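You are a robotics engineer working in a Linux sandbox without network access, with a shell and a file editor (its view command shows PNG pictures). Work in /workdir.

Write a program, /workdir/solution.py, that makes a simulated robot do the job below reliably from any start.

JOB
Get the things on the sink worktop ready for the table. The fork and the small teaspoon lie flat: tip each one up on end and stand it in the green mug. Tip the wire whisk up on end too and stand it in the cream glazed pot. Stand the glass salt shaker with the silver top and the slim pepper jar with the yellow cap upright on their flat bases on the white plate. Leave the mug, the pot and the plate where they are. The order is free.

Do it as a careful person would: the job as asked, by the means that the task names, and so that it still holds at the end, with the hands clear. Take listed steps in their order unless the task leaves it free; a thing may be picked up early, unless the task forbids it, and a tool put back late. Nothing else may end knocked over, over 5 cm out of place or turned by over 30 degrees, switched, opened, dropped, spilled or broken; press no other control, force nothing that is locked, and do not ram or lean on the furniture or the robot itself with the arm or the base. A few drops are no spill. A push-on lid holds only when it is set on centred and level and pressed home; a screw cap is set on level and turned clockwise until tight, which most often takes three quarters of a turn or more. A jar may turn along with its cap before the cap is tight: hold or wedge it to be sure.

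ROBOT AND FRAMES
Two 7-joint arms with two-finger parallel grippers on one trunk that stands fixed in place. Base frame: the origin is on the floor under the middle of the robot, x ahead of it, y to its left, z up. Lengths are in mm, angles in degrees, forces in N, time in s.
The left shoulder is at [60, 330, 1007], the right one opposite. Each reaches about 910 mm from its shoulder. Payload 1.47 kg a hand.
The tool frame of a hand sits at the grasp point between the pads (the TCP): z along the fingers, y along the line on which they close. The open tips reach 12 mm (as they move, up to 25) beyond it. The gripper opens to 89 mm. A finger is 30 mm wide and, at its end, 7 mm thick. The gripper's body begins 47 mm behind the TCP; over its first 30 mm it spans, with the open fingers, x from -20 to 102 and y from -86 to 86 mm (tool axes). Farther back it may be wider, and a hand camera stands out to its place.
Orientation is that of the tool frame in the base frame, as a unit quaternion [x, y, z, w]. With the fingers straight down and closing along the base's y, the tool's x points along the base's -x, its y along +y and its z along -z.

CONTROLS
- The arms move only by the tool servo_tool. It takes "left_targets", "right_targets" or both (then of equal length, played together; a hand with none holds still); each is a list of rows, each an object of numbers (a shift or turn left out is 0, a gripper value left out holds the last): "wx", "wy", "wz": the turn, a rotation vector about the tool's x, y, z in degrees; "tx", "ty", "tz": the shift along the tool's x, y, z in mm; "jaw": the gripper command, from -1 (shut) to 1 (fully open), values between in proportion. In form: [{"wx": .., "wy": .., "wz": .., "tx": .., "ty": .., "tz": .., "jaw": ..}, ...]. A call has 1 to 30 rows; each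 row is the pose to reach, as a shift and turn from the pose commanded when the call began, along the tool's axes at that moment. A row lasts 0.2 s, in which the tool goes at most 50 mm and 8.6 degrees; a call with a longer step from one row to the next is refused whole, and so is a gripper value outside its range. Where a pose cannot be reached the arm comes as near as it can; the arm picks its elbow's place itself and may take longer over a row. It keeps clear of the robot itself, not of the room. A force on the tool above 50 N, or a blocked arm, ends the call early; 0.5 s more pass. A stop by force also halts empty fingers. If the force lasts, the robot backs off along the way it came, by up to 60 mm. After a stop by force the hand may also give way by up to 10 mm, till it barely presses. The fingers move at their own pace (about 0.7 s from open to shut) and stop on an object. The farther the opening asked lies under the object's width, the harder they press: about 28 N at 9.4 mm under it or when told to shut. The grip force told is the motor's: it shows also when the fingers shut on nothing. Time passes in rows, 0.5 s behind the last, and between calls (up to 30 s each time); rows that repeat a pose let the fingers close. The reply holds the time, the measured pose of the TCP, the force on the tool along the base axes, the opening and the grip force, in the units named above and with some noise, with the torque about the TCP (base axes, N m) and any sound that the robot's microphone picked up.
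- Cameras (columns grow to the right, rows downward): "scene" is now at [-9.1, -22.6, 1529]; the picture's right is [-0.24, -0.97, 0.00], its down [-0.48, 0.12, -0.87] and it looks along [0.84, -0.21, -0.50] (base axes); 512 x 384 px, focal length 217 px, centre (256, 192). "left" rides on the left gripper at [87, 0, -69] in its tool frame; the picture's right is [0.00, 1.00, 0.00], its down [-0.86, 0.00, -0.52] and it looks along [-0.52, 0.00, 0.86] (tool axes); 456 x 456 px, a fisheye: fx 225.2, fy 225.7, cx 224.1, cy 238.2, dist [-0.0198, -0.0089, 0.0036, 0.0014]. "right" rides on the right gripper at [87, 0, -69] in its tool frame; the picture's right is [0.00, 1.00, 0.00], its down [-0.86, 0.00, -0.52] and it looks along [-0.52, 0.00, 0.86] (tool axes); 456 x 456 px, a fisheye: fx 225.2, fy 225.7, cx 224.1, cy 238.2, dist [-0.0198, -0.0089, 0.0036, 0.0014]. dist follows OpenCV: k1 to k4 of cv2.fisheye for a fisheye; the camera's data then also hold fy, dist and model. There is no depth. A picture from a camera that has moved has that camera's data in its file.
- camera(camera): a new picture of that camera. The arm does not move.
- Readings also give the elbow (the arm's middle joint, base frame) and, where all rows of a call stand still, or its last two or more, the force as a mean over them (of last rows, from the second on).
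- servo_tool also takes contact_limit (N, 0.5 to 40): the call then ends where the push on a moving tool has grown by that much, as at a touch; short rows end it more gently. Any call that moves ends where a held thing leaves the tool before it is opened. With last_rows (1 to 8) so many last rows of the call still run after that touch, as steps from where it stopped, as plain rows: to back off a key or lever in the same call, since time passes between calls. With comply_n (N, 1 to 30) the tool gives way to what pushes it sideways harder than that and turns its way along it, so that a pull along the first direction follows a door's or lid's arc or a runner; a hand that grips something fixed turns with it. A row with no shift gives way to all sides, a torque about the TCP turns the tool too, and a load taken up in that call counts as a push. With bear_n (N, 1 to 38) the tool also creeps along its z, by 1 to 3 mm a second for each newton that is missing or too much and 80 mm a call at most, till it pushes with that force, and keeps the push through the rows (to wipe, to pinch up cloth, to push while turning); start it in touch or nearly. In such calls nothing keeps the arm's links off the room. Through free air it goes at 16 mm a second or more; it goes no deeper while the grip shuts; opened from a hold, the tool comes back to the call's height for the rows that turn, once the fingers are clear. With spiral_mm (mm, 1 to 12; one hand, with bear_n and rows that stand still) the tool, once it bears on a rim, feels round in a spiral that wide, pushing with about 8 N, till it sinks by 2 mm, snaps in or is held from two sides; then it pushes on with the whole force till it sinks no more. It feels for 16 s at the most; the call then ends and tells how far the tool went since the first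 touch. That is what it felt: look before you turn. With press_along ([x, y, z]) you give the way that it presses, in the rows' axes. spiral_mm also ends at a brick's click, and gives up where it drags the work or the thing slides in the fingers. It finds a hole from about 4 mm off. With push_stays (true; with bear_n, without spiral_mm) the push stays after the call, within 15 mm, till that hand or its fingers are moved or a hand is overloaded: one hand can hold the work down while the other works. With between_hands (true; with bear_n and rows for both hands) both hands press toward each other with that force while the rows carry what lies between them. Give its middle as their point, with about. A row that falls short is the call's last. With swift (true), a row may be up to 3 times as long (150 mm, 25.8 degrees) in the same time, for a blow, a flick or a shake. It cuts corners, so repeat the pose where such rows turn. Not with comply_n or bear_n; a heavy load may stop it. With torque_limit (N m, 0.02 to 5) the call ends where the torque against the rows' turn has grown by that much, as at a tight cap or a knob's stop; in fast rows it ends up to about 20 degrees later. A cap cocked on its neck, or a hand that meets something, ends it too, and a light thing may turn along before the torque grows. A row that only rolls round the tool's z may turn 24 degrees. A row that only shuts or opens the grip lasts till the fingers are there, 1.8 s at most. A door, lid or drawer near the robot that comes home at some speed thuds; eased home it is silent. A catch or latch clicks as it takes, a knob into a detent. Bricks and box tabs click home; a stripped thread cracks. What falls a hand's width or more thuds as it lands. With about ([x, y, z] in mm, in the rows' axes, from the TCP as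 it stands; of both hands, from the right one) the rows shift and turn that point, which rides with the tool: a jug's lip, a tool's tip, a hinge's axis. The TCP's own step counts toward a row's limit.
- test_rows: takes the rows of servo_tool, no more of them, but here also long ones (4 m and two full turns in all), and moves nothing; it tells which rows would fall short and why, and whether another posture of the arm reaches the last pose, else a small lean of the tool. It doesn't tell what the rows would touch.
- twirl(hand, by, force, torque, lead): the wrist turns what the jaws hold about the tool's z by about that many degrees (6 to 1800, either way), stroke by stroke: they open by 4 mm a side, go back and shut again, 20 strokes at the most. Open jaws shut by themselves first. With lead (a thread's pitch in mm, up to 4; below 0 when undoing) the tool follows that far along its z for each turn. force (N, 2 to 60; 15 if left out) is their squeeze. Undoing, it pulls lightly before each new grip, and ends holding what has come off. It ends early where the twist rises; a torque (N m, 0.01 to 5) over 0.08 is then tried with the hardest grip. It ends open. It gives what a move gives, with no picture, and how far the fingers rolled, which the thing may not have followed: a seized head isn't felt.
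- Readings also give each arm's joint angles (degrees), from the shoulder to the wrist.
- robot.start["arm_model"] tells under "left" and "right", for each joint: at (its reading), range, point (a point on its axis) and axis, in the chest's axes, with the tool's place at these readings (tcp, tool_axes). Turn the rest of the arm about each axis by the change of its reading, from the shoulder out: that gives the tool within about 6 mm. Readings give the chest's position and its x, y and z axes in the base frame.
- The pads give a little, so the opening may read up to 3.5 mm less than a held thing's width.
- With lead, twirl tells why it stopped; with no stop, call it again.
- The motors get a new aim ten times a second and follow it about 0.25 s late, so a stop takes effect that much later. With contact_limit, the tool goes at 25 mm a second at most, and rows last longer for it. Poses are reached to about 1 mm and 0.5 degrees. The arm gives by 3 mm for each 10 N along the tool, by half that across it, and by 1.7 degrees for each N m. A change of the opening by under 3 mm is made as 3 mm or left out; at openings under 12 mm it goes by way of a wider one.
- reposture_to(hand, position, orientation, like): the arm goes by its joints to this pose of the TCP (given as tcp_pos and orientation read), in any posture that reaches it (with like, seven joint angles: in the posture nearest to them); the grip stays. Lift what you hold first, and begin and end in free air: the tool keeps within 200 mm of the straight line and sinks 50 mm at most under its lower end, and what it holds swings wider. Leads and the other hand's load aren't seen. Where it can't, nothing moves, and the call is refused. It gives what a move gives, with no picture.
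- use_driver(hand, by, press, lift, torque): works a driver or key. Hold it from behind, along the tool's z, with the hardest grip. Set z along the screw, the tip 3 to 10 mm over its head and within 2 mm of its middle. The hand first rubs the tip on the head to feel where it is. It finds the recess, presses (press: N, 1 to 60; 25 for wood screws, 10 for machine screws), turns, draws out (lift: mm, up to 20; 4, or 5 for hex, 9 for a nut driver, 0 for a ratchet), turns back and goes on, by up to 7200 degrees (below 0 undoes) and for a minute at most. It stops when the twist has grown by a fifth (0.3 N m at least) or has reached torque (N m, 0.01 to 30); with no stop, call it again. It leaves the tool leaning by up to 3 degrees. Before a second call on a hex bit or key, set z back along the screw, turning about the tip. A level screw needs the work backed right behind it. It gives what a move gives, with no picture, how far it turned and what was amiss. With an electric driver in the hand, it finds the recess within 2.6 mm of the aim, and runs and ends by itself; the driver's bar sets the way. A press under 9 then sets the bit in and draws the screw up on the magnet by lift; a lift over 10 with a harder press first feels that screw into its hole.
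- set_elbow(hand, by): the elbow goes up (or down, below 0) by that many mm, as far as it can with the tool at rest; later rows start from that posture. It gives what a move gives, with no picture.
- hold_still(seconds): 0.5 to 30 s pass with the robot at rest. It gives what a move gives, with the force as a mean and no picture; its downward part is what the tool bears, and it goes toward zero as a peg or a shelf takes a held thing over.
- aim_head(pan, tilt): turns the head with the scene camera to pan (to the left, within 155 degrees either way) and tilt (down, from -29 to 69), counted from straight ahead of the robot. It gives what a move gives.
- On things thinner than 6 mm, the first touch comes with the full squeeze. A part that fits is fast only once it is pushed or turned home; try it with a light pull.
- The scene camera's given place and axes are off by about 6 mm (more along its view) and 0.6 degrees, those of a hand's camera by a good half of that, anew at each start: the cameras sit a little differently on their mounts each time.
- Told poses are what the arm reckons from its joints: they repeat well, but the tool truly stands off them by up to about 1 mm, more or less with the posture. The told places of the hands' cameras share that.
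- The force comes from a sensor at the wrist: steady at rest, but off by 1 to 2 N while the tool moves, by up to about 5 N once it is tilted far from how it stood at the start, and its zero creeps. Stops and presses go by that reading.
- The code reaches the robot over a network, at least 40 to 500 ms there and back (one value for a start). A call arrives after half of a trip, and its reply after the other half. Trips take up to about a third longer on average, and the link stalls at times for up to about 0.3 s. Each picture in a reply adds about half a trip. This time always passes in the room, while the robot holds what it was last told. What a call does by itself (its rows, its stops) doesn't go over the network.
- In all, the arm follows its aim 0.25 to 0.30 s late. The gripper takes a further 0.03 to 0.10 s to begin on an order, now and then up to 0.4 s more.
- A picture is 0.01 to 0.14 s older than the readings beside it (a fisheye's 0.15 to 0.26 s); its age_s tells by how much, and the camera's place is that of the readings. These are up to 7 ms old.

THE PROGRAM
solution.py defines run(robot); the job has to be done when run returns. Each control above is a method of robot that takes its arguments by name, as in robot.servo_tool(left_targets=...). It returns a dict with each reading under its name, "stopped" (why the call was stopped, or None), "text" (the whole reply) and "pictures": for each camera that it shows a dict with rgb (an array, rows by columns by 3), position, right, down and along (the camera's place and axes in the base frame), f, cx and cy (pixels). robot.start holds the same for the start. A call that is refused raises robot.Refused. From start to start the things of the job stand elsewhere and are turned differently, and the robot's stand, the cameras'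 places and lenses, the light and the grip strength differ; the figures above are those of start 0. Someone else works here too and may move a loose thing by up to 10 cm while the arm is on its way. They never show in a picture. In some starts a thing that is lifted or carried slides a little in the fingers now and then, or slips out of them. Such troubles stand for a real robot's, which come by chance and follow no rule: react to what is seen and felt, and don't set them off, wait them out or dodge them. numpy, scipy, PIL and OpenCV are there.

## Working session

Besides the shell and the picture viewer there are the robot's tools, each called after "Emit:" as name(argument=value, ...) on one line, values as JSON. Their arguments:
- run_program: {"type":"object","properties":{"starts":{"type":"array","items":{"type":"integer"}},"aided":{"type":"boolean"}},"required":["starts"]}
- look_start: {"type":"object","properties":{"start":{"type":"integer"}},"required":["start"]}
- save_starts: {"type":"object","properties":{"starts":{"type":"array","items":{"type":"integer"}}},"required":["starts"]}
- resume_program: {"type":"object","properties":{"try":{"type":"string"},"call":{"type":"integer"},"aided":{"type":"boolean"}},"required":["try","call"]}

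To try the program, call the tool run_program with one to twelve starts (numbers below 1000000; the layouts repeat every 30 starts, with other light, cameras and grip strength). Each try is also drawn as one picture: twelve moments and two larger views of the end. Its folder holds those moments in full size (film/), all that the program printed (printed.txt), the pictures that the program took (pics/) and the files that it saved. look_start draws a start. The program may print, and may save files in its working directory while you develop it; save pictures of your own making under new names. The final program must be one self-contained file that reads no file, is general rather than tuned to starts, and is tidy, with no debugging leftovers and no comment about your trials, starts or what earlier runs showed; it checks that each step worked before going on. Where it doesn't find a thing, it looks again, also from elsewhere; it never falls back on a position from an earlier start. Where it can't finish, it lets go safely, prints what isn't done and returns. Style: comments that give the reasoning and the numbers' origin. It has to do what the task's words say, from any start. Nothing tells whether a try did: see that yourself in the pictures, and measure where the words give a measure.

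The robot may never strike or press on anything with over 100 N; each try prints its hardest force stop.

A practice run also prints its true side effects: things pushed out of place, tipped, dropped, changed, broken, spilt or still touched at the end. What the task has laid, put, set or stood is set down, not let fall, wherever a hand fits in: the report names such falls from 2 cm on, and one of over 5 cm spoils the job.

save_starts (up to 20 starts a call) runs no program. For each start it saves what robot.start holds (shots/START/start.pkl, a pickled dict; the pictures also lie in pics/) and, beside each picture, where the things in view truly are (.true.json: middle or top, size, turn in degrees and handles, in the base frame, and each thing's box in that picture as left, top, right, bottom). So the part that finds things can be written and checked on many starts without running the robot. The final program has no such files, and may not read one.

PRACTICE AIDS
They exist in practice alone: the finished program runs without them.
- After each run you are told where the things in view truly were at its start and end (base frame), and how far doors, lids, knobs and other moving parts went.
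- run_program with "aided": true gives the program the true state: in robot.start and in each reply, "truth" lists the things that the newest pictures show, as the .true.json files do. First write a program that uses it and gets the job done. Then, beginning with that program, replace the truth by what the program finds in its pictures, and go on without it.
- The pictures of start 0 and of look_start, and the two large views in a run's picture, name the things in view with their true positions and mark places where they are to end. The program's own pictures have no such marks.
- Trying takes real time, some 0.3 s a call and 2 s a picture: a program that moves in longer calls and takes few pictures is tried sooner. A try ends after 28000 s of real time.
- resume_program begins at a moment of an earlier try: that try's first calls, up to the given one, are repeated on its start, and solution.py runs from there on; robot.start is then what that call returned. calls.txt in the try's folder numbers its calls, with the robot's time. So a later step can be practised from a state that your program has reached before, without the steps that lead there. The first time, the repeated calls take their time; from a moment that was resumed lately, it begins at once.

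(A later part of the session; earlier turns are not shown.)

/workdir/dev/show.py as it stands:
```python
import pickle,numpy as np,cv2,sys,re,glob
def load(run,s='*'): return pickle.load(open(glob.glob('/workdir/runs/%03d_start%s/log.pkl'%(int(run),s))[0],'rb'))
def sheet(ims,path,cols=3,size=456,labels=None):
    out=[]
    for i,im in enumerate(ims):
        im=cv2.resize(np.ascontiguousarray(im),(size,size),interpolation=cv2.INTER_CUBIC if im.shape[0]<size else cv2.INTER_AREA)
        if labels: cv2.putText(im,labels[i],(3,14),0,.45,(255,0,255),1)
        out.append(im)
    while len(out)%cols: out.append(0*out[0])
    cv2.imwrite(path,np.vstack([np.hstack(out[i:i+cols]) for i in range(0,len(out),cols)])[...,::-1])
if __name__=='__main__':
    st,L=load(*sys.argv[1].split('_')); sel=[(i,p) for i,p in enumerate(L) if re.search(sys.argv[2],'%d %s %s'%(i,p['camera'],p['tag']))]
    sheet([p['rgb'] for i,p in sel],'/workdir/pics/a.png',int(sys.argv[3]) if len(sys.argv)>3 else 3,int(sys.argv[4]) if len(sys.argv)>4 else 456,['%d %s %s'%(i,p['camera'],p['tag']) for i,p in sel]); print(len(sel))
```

```bash
cd /workdir; cat src/70_find.py; cat dev/sh2.py
```

```text
# --------------------------------------------------------------------------- finding things

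# The edge of a wide open finger against the room, in the tool frame, as the hand's own camera sees it.
FINGER = np.array([(15.7, 53, -25), (15.7, 51.5, 10), (15.7, 44.5, 10.5), (-14.3, 44, 10.7), (-12, 44, -27)])


def find_mount(picture, tool):
    """Where a hand's camera really sits, which may be 10 mm off its told place. The open fingers show it to 1 mm."""
    view, fingers = View(picture), Outline([FINGER, FINGER * [1, -1, 1]], np.zeros(3), 60)

    def score(offsets, tolerance):
        evidence, _, whole = match(view, view.free, fingers, shifted(tool, -offsets @ tool[:3, :3].T), tolerance)
        return evidence / whole

    best = search(score, np.stack(grid(*[np.arange(-14, 15, 2.0)] * 3), -1), (2, 2, 2), 1.5, 0.6)[:1]
    told = (np.array(picture["position"]) - tool[:3, 3]) @ tool[:3, :3]
    return told + best[0] * (score(best, 0.6)[0] > 0.25)     # a true fit has about 0.4


def find_worktop(views, near=None):
    """The worktop's frame, from its three free edges: the steel is paler than all that lies beyond them."""
    along, across = np.arange(20, 1100, 40.0), np.arange(15, DEPTH, 20.0)
    edge = np.vstack([np.c_[0 * along, along], np.c_[0 * along + DEPTH, along], np.c_[across, 0 * across]])
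    inward = np.repeat([EX, -EX, EY], [len(along), len(along), len(across)], 0)
    edge = np.c_[edge, 0 * edge[:, 0]] - [DEPTH / 2, FREE_LENGTH / 2, 0]
    pale = [np.log(blur(view.rgb, 0.7).min(-1).clip(0) + 20) for view in views]

    def score(values, tolerance):
        frames, total = np.float32(lying(values[:, :2], values[:, 2])), 0
        for view, image in zip(views, pale):
            inner, outer = (view.sample(image, carried(frames, np.float32(edge + side * tolerance * inward))) for side in (1, -1))
            total = total + (np.tanh((inner - outer) / 0.4) * (inner * outer > 0)).mean(-1)
        return total

    if near is None:    # the robot stands about square to it, with the middle of the free part in reach
        yaws = np.radians(np.add.outer([0, 90, 180, 270], [-3, 0, 3])).ravel()
        values = np.stack(grid(np.arange(450, 950, 20.0), np.arange(-450, 450, 20.0), yaws), -1)
    else:
        middle = carried(near, np.array([[DEPTH / 2, FREE_LENGTH / 2, 0]]))[0]
        values = np.array([[middle[0], middle[1], np.arctan2(near[1, 0], near[0, 0])]])
    best = search(score, values, (20, 20, 0.05), 20, 7 if near is None else 4)[0]
    frame = lying(best[:2], best[2]) @ pose([-DEPTH / 2, -FREE_LENGTH / 2, 0], np.eye(3))
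    return frame, score(best[None], 7)[0] / len(views)


def open_area(view, known):
    """The part of a view that the `known` things leave free."""
    covered = np.zeros((SIZE, SIZE), np.uint8)
    for thing, frame in known.items():
        outline = OUTLINES[thing]
        to = carried(frame, outline.middle[None])[0] - view.eye
        if unit(to) @ view.axes[2] < 0.2:
            continue
        if thing in VESSELS:
            pieces = outline.trace(outline.rows(10)[0], np.float32(frame[None]), np.float32(view.eye))[0]
        else:
            rings = carried(frame, thing.skin()).reshape(40, -1, 3)
            pieces = [rings[k:k + 4].reshape(-1, 3) for k in range(0, 39, 3)]
        for piece in pieces:
            hull = cv2.convexHull(np.int32(view.project(piece).round()))
            cv2.polylines(covered, [hull], True, 1, int(6 * FOCAL / np.linalg.norm(to)) + 3)    # 6 mm to each side
            if thing is not PLATE:     # things may be on the plate or in front of it
                cv2.fillConvexPoly(covered, hull, 1)
    return view.free & (covered == 0)


class Rating:
    """How well a view shows a thing in given frames, leaving out what the `known` things cover."""

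    def __init__(self, scene, thing, view, known):
        self.thing, self.view = thing, view
        ground = view.at_height(TOP)
        # The worktop's own edge would pass for a handle or a flank. It is known to 6 mm and two thirds of a degree.
        inside = Room(scene.worktop).on_top(ground) / (6 + 0.012 * np.linalg.norm(ground - view.eye, axis=-1).clip(0, 900))
        free = open_area(view, known)
        self.free = {False: free & (inside > 1), True: free & (np.abs(inside) > 1)}     # by whether the thing stands

    def __call__(self, frames, tolerance):
        """The mean evidence along the outline, and the share of the outline that is in sight."""
        thing, view = self.thing, self.view
        evidence, seen, whole = match(view, self.free[is_upright(thing, frames[0])], OUTLINES[thing], frames, tolerance)
        if thing in (SALT, PEPPER):
            yellow = view.sample(view.yellow, carried(frames, thing.centre_line([thing.ends[0] + 8])))[:, 0]
            evidence = evidence + seen * (0.15 * (yellow - 0.6) if thing is PEPPER else -0.3 * yellow)
        if thing not in VESSELS:     # any straight edge passes for one side of a handle, so more has to be in sight
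            evidence = evidence * ramp((seen / np.maximum(whole, 1) - 0.3) / 0.25)
        # An outline of few pixels says less, since it fits by chance more easily.
        return np.array([evidence, seen]) / np.maximum(whole, 250)


def resting(scene, thing, posture, values):
    """Frames on the worktop or the plate, from rows of x, y and, for a thing that lies, its yaw."""
    xy = values[:, :2]
    if is_upright(thing, posture):
        return lying(xy, 0.0, TOP if thing in VESSELS else scene.ground(xy)[:, None]) @ posture
    # It may lie across the plate's rim, on the two points to either side of its middle that hold it highest.
    x, (a, b) = np.linspace(*thing.ends, 12, dtype=np.float32), grid(range(6), range(6, 12))
    ground = np.float32(scene.ground(xy[:, None] + x[:, None] * heading(values[:, 2:])[..., :2]))
    slope = (ground[:, b] - ground[:, a]) / (x[b] - x[a])
    z = ground[:, a] - slope * x[a]
    slope = np.take_along_axis(slope, z.argmax(1)[:, None], 1)[:, 0]
    return lying(xy, values[:, 2], z.max(1)[:, None]) @ pose(np.zeros(3), turn(EY, -np.arctan(slope))) @ posture


def values_of(thing, frame):
    level = frame @ np.linalg.inv(posture_of(thing, frame))
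    return level[:2, 3] if is_upright(thing, frame) else np.r_[level[:2, 3], np.arctan2(level[1, 0], level[0, 0])]


class Fit:
    """A thing fitted to each view by itself, within about 10 mm: the cameras' mounts are off, each in its own way."""

    def __init__(self, scene, ratings, frame):
        thing, fits, rated = ratings[0].thing, [], []
        fine, posture, values = OUTLINES[thing].fine, posture_of(thing, frame), values_of(thing, frame)
        for rating in ratings:
            fit = climb(lambda v: rating(resting(scene, thing, posture, v), fine)[0], values[None],
                        np.array([4, 4, 0.04])[:len(values)], 4)[0]
            fits.append(fit[0])
            rated.append(rating(resting(scene, thing, posture, fit), fine)[:, 0])
        scores, seen = np.array(rated).T
        distances = [np.linalg.norm(rating.view.eye - frame[:3, 3]) for rating in ratings]
        fitted = np.average(fits, 0, np.maximum(scores, 1e-3) ** 2 / np.square(distances))
        self.frame, self.halfway = resting(scene, thing, posture, np.array([fitted, (fitted + values) / 2]))
        self.total, self.quality, self.seen = scores.sum(), scores.max(), seen.max()

    def is_bare(self):
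        """Most of the outline's place is in sight, and nothing shows there."""
        return self.seen > 0.7 and self.quality < 0


def seek(scene, ratings, around=None):
    """The best fit of a thing at rest: anywhere, or as far `around` a frame as someone may have moved it."""
    thing, span = ratings[0].thing, np.arange(4, 700, 9.0)
    spots = scene.spot(*grid(span, span))
    spots = spots[Room(scene.worktop).on_top(spots) > 0, :2]
    if around is not None:
        spots = spots[np.argsort(np.linalg.norm(spots - around[:2, 3], axis=1))[:700]]     # a circle of 135 mm
    index, yaw = grid(np.arange(len(spots)), np.radians(np.arange(0, 360, 9)))

    def best_in(posture):
        def score(values, tolerance):
            return sum(rating(resting(scene, thing, posture, values), tolerance)[0] for rating in ratings)

        values = spots if is_upright(thing, posture) else np.c_[spots[index], yaw]
        found = search(score, values, (9, 9, 0.16)[:values.shape[1]], 5.5, OUTLINES[thing].fine)
        return max((Fit(scene, ratings, frame) for frame in resting(scene, thing, posture, found[:5])),
                   key=lambda fit: fit.total)

    fit = best_in(thing.postures[0])
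    others = thing.postures[1:] if thing in scene.handled else thing.postures[1:2] * int(fit.quality < OUTLINES[thing].sure)
    return max([fit, *map(best_in, others)], key=lambda fit: fit.total)


def rate(scene, thing, views):
    """A small thing's outline also fits part of a large one, but not the other way round; so those are left out."""
    known = {other: scene.frame_of(other) for other in BY_SIZE[:BY_SIZE.index(thing)] if scene.sightings[other]}
    return [Rating(scene, thing, view, known) for view in views]


def update(scene, thing, views, margin=0.03):
    """Brings a thing's place up to date; another place has to fit better than the believed one by `margin`."""
    ratings = rate(scene, thing, views)
    old, count, sure = scene.frame_of(thing), scene.sightings[thing], OUTLINES[thing].sure
    if count == 0:
        fit = seek(scene, ratings)
        if fit.quality > sure:
            scene.note(thing, fit.frame, 1)
        return
    stay, fit = Fit(scene, ratings, old), seek(scene, ratings, old)
    # Seen along its length, cutlery looks much the same face up and face down.
    margin += 0.03 * (posture_of(thing, fit.frame) is not posture_of(thing, old))
    if fit.quality > sure and fit.total > stay.total + margin:
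        scene.note(thing, fit.frame, count + 1 if stray(thing, fit.frame, old) < 15 else 1)
    elif stay.quality > sure / 2:     # at one given place, chance fits far worse than in a whole search
        scene.note(thing, stay.halfway, count + 1)
    elif stay.is_bare() or count == 1:     # a single sighting that is not borne out counts for nothing
        scene.sightings[thing] = 0
    if thing is MUG and scene.sightings[MUG] > count:
        frames = scene.frame_of(MUG) @ pose(np.zeros(3), turn(EZ, np.radians(np.arange(0, 360, 3))))
        for view in views:
            evidence, _, whole = match(view, open_area(view, {MUG: frames[0]}), MUG_HANDLE, frames, 2.5)
            scene.handle += evidence / np.maximum(whole, 1)


def observe(scene, view, wanted, margin=0.03):
    """Updates the wanted thing. Others that should be in plain sight but are not become doubtful."""
    for thing in BY_SIZE:
        if thing is wanted:
            update(scene, thing, [view], margin)
        elif scene.sightings[thing] > 1 and (thing not in scene.placed or thing.stands):
            frame = scene.frame_of(thing)
            to = frame[:3, 3] - view.eye
            # From farther off or flatter, the mount's error shifts a thing by more than a fit makes up for.
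            if np.linalg.norm(to) < 400 and unit(to)[2] < -0.65:
                if Fit(scene, rate(scene, thing, [view]), frame).is_bare():
                    scene.sightings[thing] = 1


def has_moved(scene, vessel, views):
    """Whether views from afar, which are good to 25 mm, clearly show a vessel elsewhere; that place is then noted."""
    ratings, old = rate(scene, vessel, views), scene.frame_of(vessel)
    stay, fit = Fit(scene, ratings, old), seek(scene, ratings, old)
    # So few pixels make a poor fit, but where the vessel no longer stands the fit is poorer by 0.05 to 0.3.
    moved = fit.total > max(1.5 * stay.total, stay.total + 0.04, 0) and stray(vessel, fit.frame, old) > 28
    if moved:
        scene.note(vessel, fit.frame, 1)
    return moved


def pot_is_filled(xy, view):
    """The empty pot is an even brown inside. The whisk mirrors that, but here and there also the greenish rim."""
    mouth = view.free
    for height, radius in ((POT.rim, 81), (TOP + 186, 77)):     # 11 mm inside both ends of the rim's inner face
        mouth = mouth & (np.linalg.norm(view.at_height(height)[..., :2] - xy, axis=-1) < radius)
    red, green, _ = (blur(view.rgb, 1.0) + 8)[mouth].T
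    # The wall's own green share varies by up to 0.07; the whisk raises it further in 1 to 15 % of the mouth.
    return mouth.sum() > 2000 and np.mean(green / red > np.median(green / red) + 0.085) > 0.003


class Sunk(Outline):
    """The outline of a piece of cutlery without the part that the mug's wall hides."""

    def __init__(self, item, xy):
        self.vessel, self.xy, self.whole = item.vessel, np.float32(xy), OUTLINES[item]
        super().__init__(self.whole.strokes, self.whole.middle, self.whole.radius)

    def trace(self, rows, frames, eye):
        points, shown = self.whole.trace(rows, frames, eye)
        below = self.vessel.rim - points[..., 2]
        crossing = points[..., :2] + (below / (eye[2] - points[..., 2]))[..., None] * (eye[:2] - points[..., :2])
        return points, shown & ((below < 0) | (np.linalg.norm(crossing - self.xy, axis=-1) < self.vessel.inner - 4))


def leaning(item, xy, values):
    """Frames of a utensil that rests against its vessel's rim.

    A row gives the direction of that place on the rim, how far the foot is set back from the middle,
    aside and off the floor, and the turn about its own length.
    """
    vessel, (toward, back, aside, up, roll) = item.vessel, values.T
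    foot = -back[:, None] * heading(toward) + aside[:, None] * heading(toward + np.pi / 2) + (vessel.floor + up)[:, None] * EZ
    line = unit(vessel.inner * heading(toward) + vessel.rim * EZ - foot)
    rot = turn(EZ, np.arctan2(line[:, 1], line[:, 0])) @ turn(EY, np.arccos(line[:, 2])) @ erect(item, roll)
    return pose(foot + np.r_[xy, 0] - apply(rot, item.foot), rot)


def seek_inside(scene, item, views, known):
    """The best frame for a utensil in its vessel, and the mean evidence for it in the views."""
    xy, size = scene.vessels[item.vessel], item.vessel.inner
    outline, free = Sunk(item, xy), [open_area(view, known) for view in views]

    def score(values, tolerance):
        sums = [match(view, area, outline, leaning(item, xy, values), tolerance) for view, area in zip(views, free)]
        each = [evidence / np.maximum(whole, 150) for evidence, _, whole in sums]
        # A line of the floor or the sink may fit in one view, but hardly in all.
        return (np.mean(each, 0) + np.min(each, 0)) / 2

    values = np.stack(grid(np.radians(np.arange(0, 360, 6)), size * np.linspace(-0.1, 0.7, 5),
                           size * np.linspace(-0.5, 0.5, 5), [-4, 10], np.arange(6) * np.pi / 3), -1)
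    best = search(score, values, (0.1, size / 4, size / 4, 12, 1), 5, 2.5)[:1]
    return leaning(item, xy, best)[0], score(best, 2.5)[0]
import pickle,glob,re,sys
from show import sheet
ims=[];lab=[]
for r in sorted(glob.glob('/workdir/runs/*/log.pkl')):
    if not re.search(sys.argv[1],r): continue
    st,L=pickle.load(open(r,'rb'))
    for i,p in enumerate(L):
        if re.search(sys.argv[2],'%d %s %s'%(i,p['camera'],p['tag'])): ims.append(p['rgb']); lab.append('%s %d %s %s'%(r.split('start')[-1][:-8],i,p['camera'][0],p['tag']))
c=int(sys.argv[3]) if len(sys.argv)>3 else 6
sheet(ims,'/workdir/pics/a.png',c,min(456,1920//c),lab); print(len(ims))
```

```bash
cd /workdir; sed -n 40,80p runs/027_start342/full.txt | cut -c1-250
```

```text
  [17] right watch mug t=131
      moved mug False 0.07 0.07/0.4 0.08 0.08/0.4 [-10.  -9.] err [0. 2.]
  lowered True [ 0.1  0.1 -0.1] w 8.8
  [18] left watch mug t=138
  [19] right watch mug t=140
      moved mug False 0.05 0.03/0.2 0.07 0.04/0.2 [-3. -9.] err [0. 2.]
  withdrawn gap 46
  [20] left check teaspoon t=158
  [21] left check teaspoon t=163
     *mug         2->3 stay 0.33/0.9 seek 0.33/0.9 err [-1.  1.] handle [10] 9.9
      inside teaspoon 0.20 ('err', array([ 6.,  2., -2.]), 'true rel', array([  2., -23.,  60.]), 'tilt', 54)
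  [22] left close mug t=169
     *mug         1->2 stay 0.38/1.0 seek 0.39/1.0 err [-3. -1.] handle [10] 9.9
== fork left  try 1 open 36 at [534.7  -7.6 910. ] to [ 867.2   58.8 1014.1] up [-16.8  -4.5  98.5] tool z [-20.8   0.1 -97.8] [96.2 25.8  9.4]
  [23] left hover fork t=184
     *fork        2->3 stay 0.35/1.0 seek 0.35/1.0 err [-3. -0.  0.]
  [24] left before fork t=197
     *fork        3->4 stay 0.31/1.0 seek 0.31/1.0 err [-3. -0.  0.]
  shut 9.6 t 200.3
  carried 22 rows, raised 0.0 t 205.4
  ~ [25] above w 9.6 ('in-hand off', array([ 5.2, -0.3, -0.2]), 'tilt', 107, [1014.0, 1206.0])
  [26] left watch mug t=207
  [27] right watch mug t=209
      moved mug False 0.04 0.04/0.2 0.05 0.05/0.2 [-6. -2.] err [-3. -1.]
  lowered True [0.4 0.5 0.1] w 9.6
  [28] left watch mug t=216
  [29] right watch mug t=218
      moved mug False 0.06 0.06/0.1 0.07 0.06/0.1 [0. 0.] err [-3. -1.]
  withdrawn gap 44
  [30] left check fork t=230
  [31] left check fork t=239
     *mug         2->3 stay 0.30/0.9 seek 0.29/0.9 err [-1.  0.] handle [10] 9.9
      inside fork 0.15 ('err', array([  7., -29., -19.]), 'true rel', array([-40.,   2., 101.]), 'tilt', 107)
      inside teaspoon 0.16 ('err', array([-0.,  4.,  5.]), 'true rel', array([  3., -22.,  59.]), 'tilt', 54)
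  [32] left close pot t=244
     *pot         1->2 stay 0.25/1.0 seek 0.25/1.0 err [ 2. -0.]
== whisk right  try 1 open 47 at [542.4 -70.9 910. ] to [ 868.5 -212.6 1060.9] up [-29.6 -17.1  94. ] tool z [  -0.   -0. -100.] [ 81.9 -52.5  23.2]
  [33] right hover whisk t=267
     *whisk       2->3 stay 0.25/1.0 seek 0.26/1.0 err [-1.  1.  1.]
  [34] right before whisk t=276
     *whisk       3->4 stay 0.22/0.7 seek 0.22/0.7 err [-2.  1.  1.]
```

View /workdir/runs/027_start342/film.png

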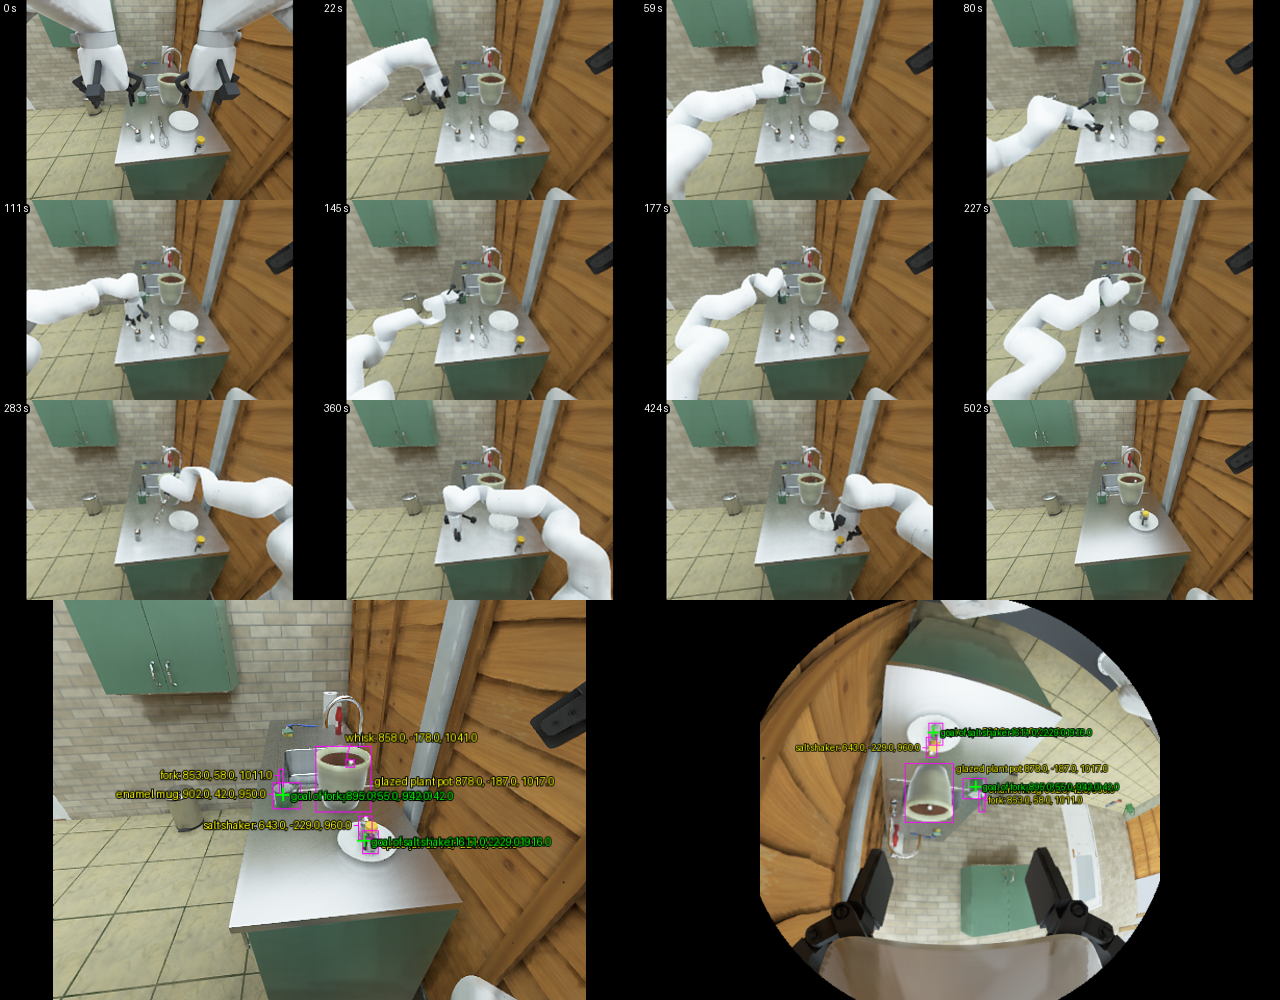

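```bash
cd /workdir/dev; export OMP_NUM_THREADS=1; python3 sh2.py '027_start34[28]' 'check fork' 3
```

```text
4
```

View /workdir/pics/a.png

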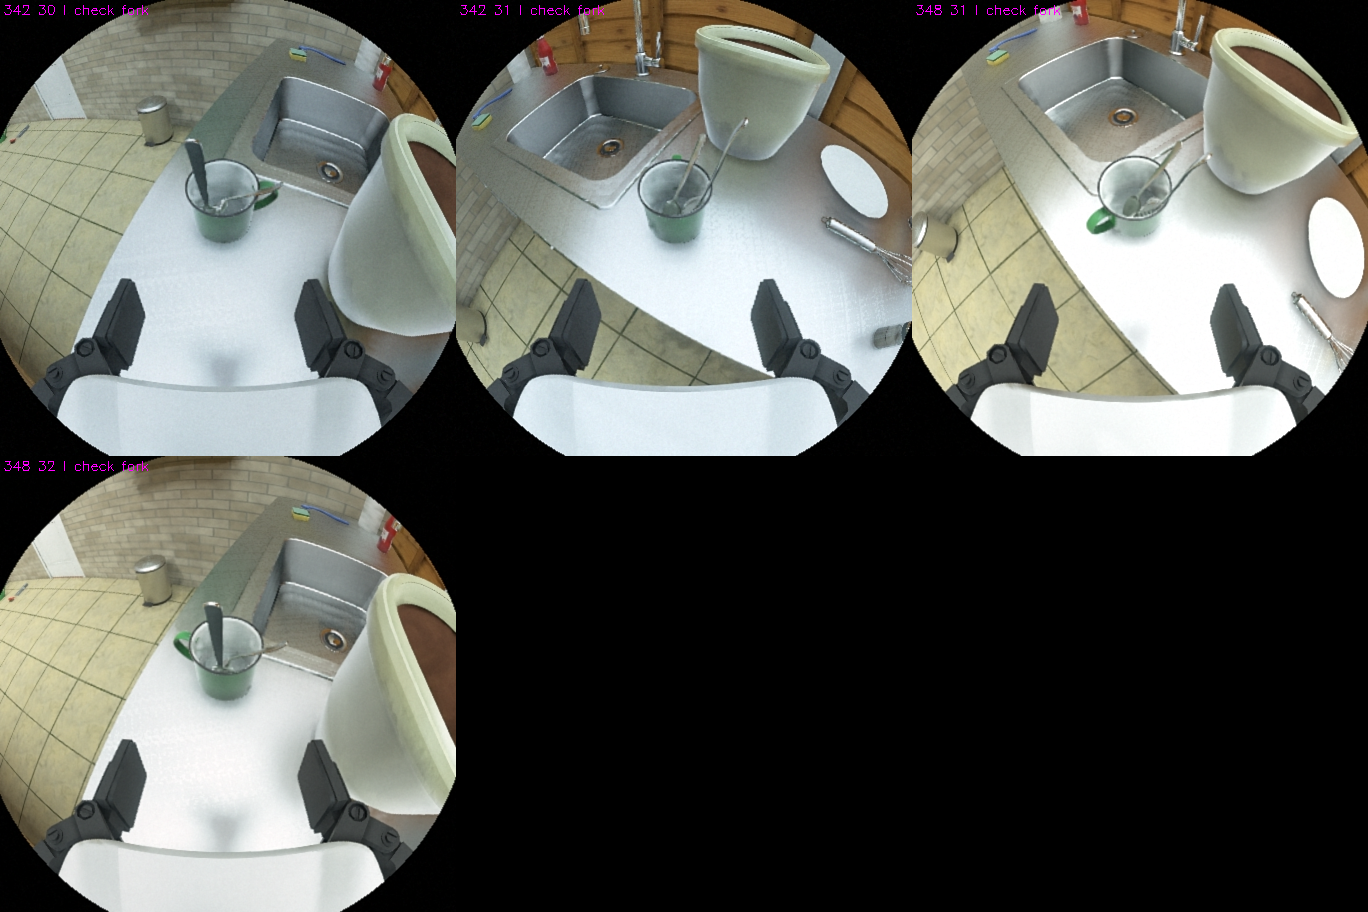

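```bash
cd /workdir; for s in 337 338 345; do echo == $s; grep -n 'inside' runs/027_start$s/full.txt | cut -c1-200; done; echo; grep -n -B3 -A3 'moved pot True' runs/027_start344/full.txt | cut -c1-200; cat dev/logger.py
```

```text
== 337
50:      inside teaspoon 0.34 ('err', array([ 1., -1., -0.]), 'true rel', array([ 0., 14., 56.]), 'tilt', 48)
72:      inside fork 0.17 ('err', array([ 1., -7., -7.]), 'true rel', array([-29.,  17.,  75.]), 'tilt', 140)
73:      inside teaspoon 0.12 ('err', array([11.,  4., -3.]), 'true rel', array([-1., 16., 56.]), 'tilt', 50)
== 338
50:      inside teaspoon 0.29 ('err', array([-0., -2., -0.]), 'true rel', array([15., -4., 56.]), 'tilt', 50)
72:      inside fork 0.27 ('err', array([ -5.,  -5., -13.]), 'true rel', array([35.,  6., 79.]), 'tilt', 55)
73:      inside teaspoon 0.02 ('err', array([ 1., -3.,  6.]), 'true rel', array([16., -6., 56.]), 'tilt', 51)
77:      inside fork 0.30 ('err', array([-5., -4., -7.]), 'true rel', array([35.,  7., 79.]), 'tilt', 55)
78:      inside teaspoon 0.10 ('err', array([ 6., 19.,  9.]), 'true rel', array([16., -5., 56.]), 'tilt', 51)
82:      inside fork 0.34 ('err', array([ -9.,  -9., -13.]), 'true rel', array([35.,  6., 79.]), 'tilt', 55)
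83:      inside teaspoon 0.10 ('err', array([ 2., 15.,  4.]), 'true rel', array([16., -6., 56.]), 'tilt', 51)
107:      inside fork 0.25 ('err', array([ -5., -12., -10.]), 'true rel', array([34.,  6., 79.]), 'tilt', 55)
108:      inside teaspoon 0.09 ('err', array([-37.,  33.,  16.]), 'true rel', array([15., -6., 56.]), 'tilt', 51)
112:      inside fork 0.32 ('err', array([ -8.,  -7., -11.]), 'true rel', array([34.,  8., 79.]), 'tilt', 55)
113:      inside teaspoon 0.09 ('err', array([26., 14., 28.]), 'true rel', array([15., -4., 56.]), 'tilt', 51)
== 345
54:      inside teaspoon 0.34 ('err', array([-4.,  3., -9.]), 'true rel', array([14., -5., 56.]), 'tilt', 49)
76:      inside fork 0.17 ('err', array([-3., -6., -6.]), 'true rel', array([-31.,  18.,  78.]), 'tilt', 137)
77:      inside teaspoon 0.29 ('err', array([ 1.,  2., -1.]), 'true rel', array([14., -4., 56.]), 'tilt', 49)

83-  ~ [35] above w 20.8 ('in-hand off', array([-0.3,  3.8,  2.7]), 'tilt', 103, [1140.0, 1436.0])
84-  [36] left watch pot t=262
85-  [37] right watch pot t=264
86:      moved pot True 0.12 0.12/1.0 0.19 0.19/1.0 [0. 0.] err [ 24. -18.] BAD
87-the pot has been moved
88-the whisk is taken back
89-  withdrawn gap 57
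--
107-  ~ [45] above w 20.8 ('in-hand off', array([2.6, 2.2, 2.4]), 'tilt', 114, [1146.0, 1432.0])
108-  [46] left watch pot t=339
109-  [47] right watch pot t=340
110:      moved pot True 0.13 0.13/1.0 0.21 0.21/1.0 [0. 0.] err [ 34. -13.] BAD
111-the pot has been moved
112-the whisk is taken back
113-  withdrawn gap 57
# ---- development only: log pictures and decisions beside the truth
import pickle, time, sys
np.set_printoptions(precision=1, suppress=True, linewidth=200)
LOG=[]; TAG=['']; TRUTH={}; RIG=[None]
_view=Rig.view
_stdout=sys.stdout; _file=open('full.txt','w')
class _Tee:
    def write(self,s): _file.write(s); _file.flush()
    def flush(self): pass
sys.stdout=_Tee()
def _camera(self,camera):
    r=self.robot.camera(camera=camera); p=dict(r['pictures'][camera]); p['truth']=r.get('truth') or []
    p['joints']={h:self.joints(h) for h in HANDS}; p['widths']={h:self.width(h) for h in HANDS}; p['tools']={h:self.tool(h) for h in HANDS}; p['camera']=camera; p['tag']=TAG[0]; p['clock']=self.now['clock']
    for t in p['truth']:
        if t['name'] in NAMES: TRUTH[NAMES[t['name']]]=t
    LOG.append(p); return p
def _logged_view(self,camera,picture=None):
    RIG[0]=self
    if picture is None:
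        self.rest(); picture=_camera(self,camera)
        print('  [%d] %s %s t=%.0f'%(len(LOG)-1,camera,TAG[0],self.now['clock']))
    return _view(self,camera,picture)
Rig.view=_logged_view
FITS=[]
_Fit=Fit; _seek=seek
class Fit(_Fit):
    def __init__(self,*a): super().__init__(*a); FITS.append(self)
def seek(*a):
    n=len(FITS); f=_seek(*a); del FITS[n:]; FITS.append(f); f.sought=True; return f
def _err(thing,frame):
    t=TRUTH.get(thing)
    if t is None or frame is None: return ''
    v=values_of(thing,frame); tr=true_place(t); tv=tr if thing in VESSELS else values_of(thing,tr)
    if len(v)!=len(tv): return 'WRONG POSE true tilt %s'%t['tilt']
    e=v-tv
    if len(e)==3: e[2]=np.degrees((e[2]+np.pi)%(2*np.pi)-np.pi)
    over=thing in ITEMS and posture_of(thing,frame) is not posture_of(thing,tr)
    return 'FLIPPED '*over+'err %s%s'%(e.round(),' BAD' if np.abs(e).max()>10 else '')
_update=update
def update(scene,thing,views,margin=0.03):
    del FITS[:]; c=scene.sightings[thing]; _update(scene,thing,views,margin)
    print('     *%-11s %d->%d'%(thing.name,c,scene.sightings[thing]),' '.join('%s %.2f/%.1f'%('seek' if hasattr(f,'sought') else 'stay',f.quality,f.seen) for f in FITS),_err(thing,scene.frame_of(thing)),*(['handle',np.flatnonzero((scene.handle>scene.handle.max()-.06).reshape(12,-1).any(1)),TRUTH.get(MUG) and '%.1f'%(TRUTH[MUG]['yaw']%360/30)] if thing is MUG else []))
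_observe=observe
def observe(scene,view,wanted,margin=0.03):
    was=dict(scene.sightings); _observe(scene,view,wanted,margin)
    for k in BY_SIZE:
        if k is not wanted and scene.sightings[k]<was[k]: print('      DOUBT',k.name,_err(k,scene.frame_of(k)))
_moved=has_moved
def has_moved(scene,vessel,views):
    del FITS[:]; r=_moved(scene,vessel,views); print('      moved',vessel.name,r,' '.join('%.2f %.2f/%.1f'%(f.total,f.quality,f.seen) for f in FITS),(FITS[-1].frame[:2,3]-scene.vessels[vessel]).round(),_err(vessel,scene.frame_of(vessel))); return r
_pot=pot_is_filled
def pot_is_filled(xy,view):
    r=_pot(xy,view); t=TRUTH.get(WHISK); print('      filled',r,t and (t['centre']-np.r_[xy,TOP]).round()); return r
_seek_inside=seek_inside
def seek_inside(scene,item,views,known):
    fr,q=_seek_inside(scene,item,views,known); t=TRUTH.get(item); c=carried(fr,OUTLINES[item].middle[None])[0]
    print('      inside',item.name,'%.2f'%q,t and ('err',(c-t['centre']).round(),'true rel',(t['centre']-np.r_[scene.vessels[item.vessel],TOP]).round(),'tilt',t['tilt']))
    return fr,q
def spy(item,plan,tag):
    rig=RIG[0]; tool=rig.tool(plan.hand); planned=carried(np.linalg.inv(plan.grip),np.array([[0,0,item.profile[:,2].max()/(1 if item.round else 2)]]))[0]
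    if not TRUTH: return print('  ~',tag,'w',rig.width(plan.hand))
    TAG[0]=tag+' '+item.name; TRUTH.pop(item,None); _camera(rig,plan.hand); t=TRUTH.get(item)
    print('  ~ [%d]'%(len(LOG)-1),tag,'w',rig.width(plan.hand),t and ('in-hand off',(tool[:3,:3].T@(t['centre']-tool[:3,3])-planned).round(1),'tilt',t['tilt'],t['foot_top_z']))
def wrap(cls,name,before=None,after=None):
    old=getattr(cls,name)
    def new(self,*a,**k):
        if before: before(self,*a)
        r=old(self,*a,**k)
        if after: after(self,r,*a)
        return r
    setattr(cls,name,new)
def tag(s): TAG[0]=s
wrap(Scout,'withdraw',None,lambda s,r,h,*a:print('  withdrawn gap %.0f'%s.scene.body(h,s.rig.width(h)).gaps(s.rig.joints(h)).min()))
wrap(Scout,'survey',lambda s:tag('survey'))
wrap(Scout,'confirm',lambda s,t:tag('close '+t.name),lambda s,r,t:tag('sweep '+t.name))
wrap(Job,'is_there',lambda s,v:tag('watch '+(v.name if v else '')))
wrap(Scout,'look_inside',lambda s,t:tag('check '+t.name))
wrap(Job,'aim',lambda s,i,p:(tag('hover '+i.name),print('==',i.name,p.hand,'RELAY' if p.vessel is None else '','try',s.tries[i],'open %.0f'%p.grips.opening,'at',s.scene.items[i][:3,3],'to',p.put.frame[:3,3],'up',(p.put.frame[:3,:3]@i.up)*100,'tool z',p.take.tool[:3,2]*100,p.put.tool[:3,2]*100)))
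wrap(Job,'take',lambda s,i,p,t:tag('before '+i.name))
wrap(Job,'carry',lambda s,i,p,w:print('  shut',s.rig.width(p.hand),'t',s.rig.now['clock']),lambda s,r,i,p,w:(print('  carried',len(r[0]),'rows, raised',r[1],'t',s.rig.now['clock']),spy(i,p,'above')))
wrap(Job,'lower',None,lambda s,r,i,p,x:print('  lowered',r,(s.rig.tool(p.hand)-p.put.tool)[:3,3].round(1),'w',s.rig.width(p.hand)))
_swing=Rig.swing
def _logged_swing(self,hand,goal,splits=2):
    q=self.joints(hand)
    if splits<2: print('  SWING split',splits)
    try: return _swing(self,hand,goal,splits)
    except Setback:
        print('  SWING',hand,'from',np.degrees(q),'to',np.degrees(goal),'got',np.degrees(self.joints(hand))); raise
Rig.swing=_logged_swing
_note=Rig._note
def _noted(self,reply):
    r=_note(self,reply)
    if r and 'as much as was asked' not in r: print('  STOP',r[:150])
    return r
Rig._note=_noted
_run=run
def run(robot):
    t=time.time()
    try:
        _run(robot)
        print('END clock',RIG[0].now['clock'],'real %.0f'%(time.time()-t),'cpu %.0f'%time.process_time())
    finally:
        for p in LOG: p['rgb']=np.asarray(p['rgb'],'u1')
        sys.stdout=_stdout
        print(''.join(l[:110].rstrip()+'\n' for l in open('full.txt') if l[0] not in ' =' or 'STOP' in l)[-900:])
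        pickle.dump((dict(robot.start),LOG),open('log.pkl','wb'))
```

```bash
cd /workdir; grep -h 'moved .* \(True\|False\)' runs/02[3-7]*/full.txt | awk '{print $2,$3}' | sort | uniq -c; grep 'moved .* True' runs/0[12]*/full.txt | cut -c1-200
```

```text
    146 mug False
    154 plate False
     74 pot False
      2 pot True
runs/027_start344/full.txt:      moved pot True 0.12 0.12/1.0 0.19 0.19/1.0 [0. 0.] err [ 24. -18.] BAD
runs/027_start344/full.txt:      moved pot True 0.13 0.13/1.0 0.21 0.21/1.0 [0. 0.] err [ 34. -13.] BAD
```

```bash
cd /workdir/dev; export OMP_NUM_THREADS=1; python3 sh2.py '027_start344' 'watch pot' 4; cat t_case.py; sed -n 76,135p ../runs/027_start344/full.txt | cut -c1-170
```

```text
8
from per import *
def scene_at(name,idx,items=None):
    st,L=log(name); rig=FakeRig(st)
    w=find_worktop(start_views(st))[0]; w=find_worktop([view(p) for p in L[:4]],w)[0]
    T={}
    for p in L[:idx+1]:
        for t in p['truth']:
            if t['name'] in NAMES: T[t['name']]=t
    sc=true_scene(T.values(),None,rig.arms); sc.worktop=w; sc.parked={h:parking_posture(a,w) for h,a in rig.arms.items()}
    for k in BY_SIZE: sc.sightings[k]=2
    return st,L,sc,T
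def why(sc,it):
    fr=sc.items[it]
    for n,(spare,play) in enumerate([(None,WIDE),(None,NARROW),(it.spare[0],WIDE)]+[(s,NARROW) for s in it.spare]):
        g=Grips(it,fr,play,spare)
        for hand in HANDS:
            body=sc.body(hand,g.opening,without=[it]); tools=fr@g.poses
            r=within_reach(body.arm,tools); cl=body.hand_clearance(tools,touching=True)>2
            sol=np.zeros(len(tools),bool); sol[np.unique(body.arm.solve(tools,10.)[0])]=1
            v=[v for some in picks(sc,hand,it,spins_of(it,fr),g.poses,g.cost,g.opening) for v in some[:12]]
            print(spare,play,hand,len(tools),'reach',r.sum(),'clear',cl.sum(),'both',(r&cl).sum(),'solv',(sol&cl).sum(),'visits',len(v),'ok',sum(x.posture is not None for x in v))
if __name__=='__main__':
    st,L,sc,T=scene_at(sys.argv[1],int(sys.argv[2])); it=[i for i in ITEMS if i.name.startswith(sys.argv[3])][0]
    for k in sys.argv[4:]: 
        for i in ITEMS:
            if i.name.startswith(k): del sc.items[i]
    print({k.name:v.round() for k,v in sc.vessels.items()},sc.items[it][:3,3],[(t['name'],t['yaw'],t['tilt']) for t in T.values()])
    why(sc,it); t=time.time(); spots,c=relay_spots(sc,it,*places_for(it,sc)); print('spots',len(spots)); p=plan_move(sc,it); print(p and (p.hand,p.vessel),time.time()-t)
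== whisk right  try 1 open 47 at [540.2 -42.5 910. ] to [ 886.  -130.6 1060.9] up [-24.2  24.2  94. ] tool z [  -0.   -0. -100.] [92.7 29.5 23.2]
  [33] right hover whisk t=244
     *whisk       2->3 stay 0.29/1.0 seek 0.28/1.0 err [-0.  1.  1.]
  [34] right before whisk t=252
     *whisk       3->4 stay 0.23/0.7 seek 0.24/0.7 err [-1.  1.  1.]
  shut 20.8 t 254.2
  carried 29 rows, raised 0.0 t 261.1
  ~ [35] above w 20.8 ('in-hand off', array([-0.3,  3.8,  2.7]), 'tilt', 103, [1140.0, 1436.0])
  [36] left watch pot t=262
  [37] right watch pot t=264
      moved pot True 0.12 0.12/1.0 0.19 0.19/1.0 [0. 0.] err [ 24. -18.] BAD
the pot has been moved
the whisk is taken back
  withdrawn gap 57
  [38] right close pot t=283
     *pot         1->1 stay 0.05/0.9 seek 0.21/1.0 err [1. 2.]
  [39] right close pot t=286
     *pot         1->2 stay 0.20/0.9 seek 0.20/0.9 err [1. 2.]
  [40] right close whisk t=294
     *whisk       0->1 seek 0.19/1.0 err [-1. -1.  2.]
  [41] right close whisk t=300
     *whisk       1->2 stay 0.18/1.0 seek 0.18/1.0 err [-3. -1.  1.]
  [42] right close pot t=308
     *pot         1->2 stay 0.27/1.0 seek 0.27/1.0 err [0. 1.]
== whisk right  try 2 open 47 at [537.2 -43.1 910. ] to [ 878.  -153.7 1064.2] up [-33.    8.9  94. ] tool z [  -0.   -0. -100.] [ 88.4 -23.7  40.3]
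  [43] right hover whisk t=320
     *whisk       2->3 stay 0.30/1.0 seek 0.31/1.0 err [-3.  0.  1.]
  [44] right before whisk t=329
     *whisk       3->4 stay 0.19/0.7 seek 0.24/0.7 err [-3. -0.  2.]
  shut 20.8 t 331.1
  carried 29 rows, raised 0.0 t 337.9
  ~ [45] above w 20.8 ('in-hand off', array([2.6, 2.2, 2.4]), 'tilt', 114, [1146.0, 1432.0])
  [46] left watch pot t=339
  [47] right watch pot t=340
      moved pot True 0.13 0.13/1.0 0.21 0.21/1.0 [0. 0.] err [ 34. -13.] BAD
the pot has been moved
the whisk is taken back
  withdrawn gap 57
  [48] right close pot t=357
     *pot         1->1 stay 0.04/1.0 seek 0.20/1.0 err [-1.  4.]
  [49] left close pot t=371
     *pot         1->2 stay 0.32/1.0 seek 0.33/1.0 err [-1.  2.]
  [50] left close whisk t=379
     *whisk       0->1 seek 0.21/1.0 err [5. 1. 1.]
  [51] left close whisk t=384
     *whisk       1->2 stay 0.11/1.0 seek 0.11/1.0 err [3. 3. 1.]
  [52] right close plate t=399
     *plate       1->2 stay 0.17/0.8 seek 0.18/0.8 err [ 1. -0.]
== salt shaker right  try 1 open 63 at [ 468.7 -132.1  954.9] to [ 642.3 -370.2  960.9] up [  0.   0. 100.] tool z [ -8.9 -33.  -94. ] [ -5.9 -33.7 -94. ]
  [53] right hover salt shaker t=410
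     *salt shaker 2->3 stay 0.36/1.0 seek 0.36/1.0 err [-0.  1.]
  [54] right before salt shaker t=415
     *salt shaker 3->4 stay 0.32/1.0 seek 0.32/1.0 err [-0.  2.]
  [55] right before salt shaker t=419
     *salt shaker 4->5 stay 0.27/0.9 seek 0.26/0.9 err [-0.  2.]
  [56] right before salt shaker t=423
     *salt shaker 5->6 stay 0.19/0.8 seek 0.20/0.8 err [-1.  2.]
  shut 37.6 t 425.5
  carried 13 rows, raised 0.0 t 433.1
  ~ [57] above w 37.6 ('in-hand off', array([-3.1,  0.1,  0.9]), 'tilt', 1, [953.0, 1041.0])
```

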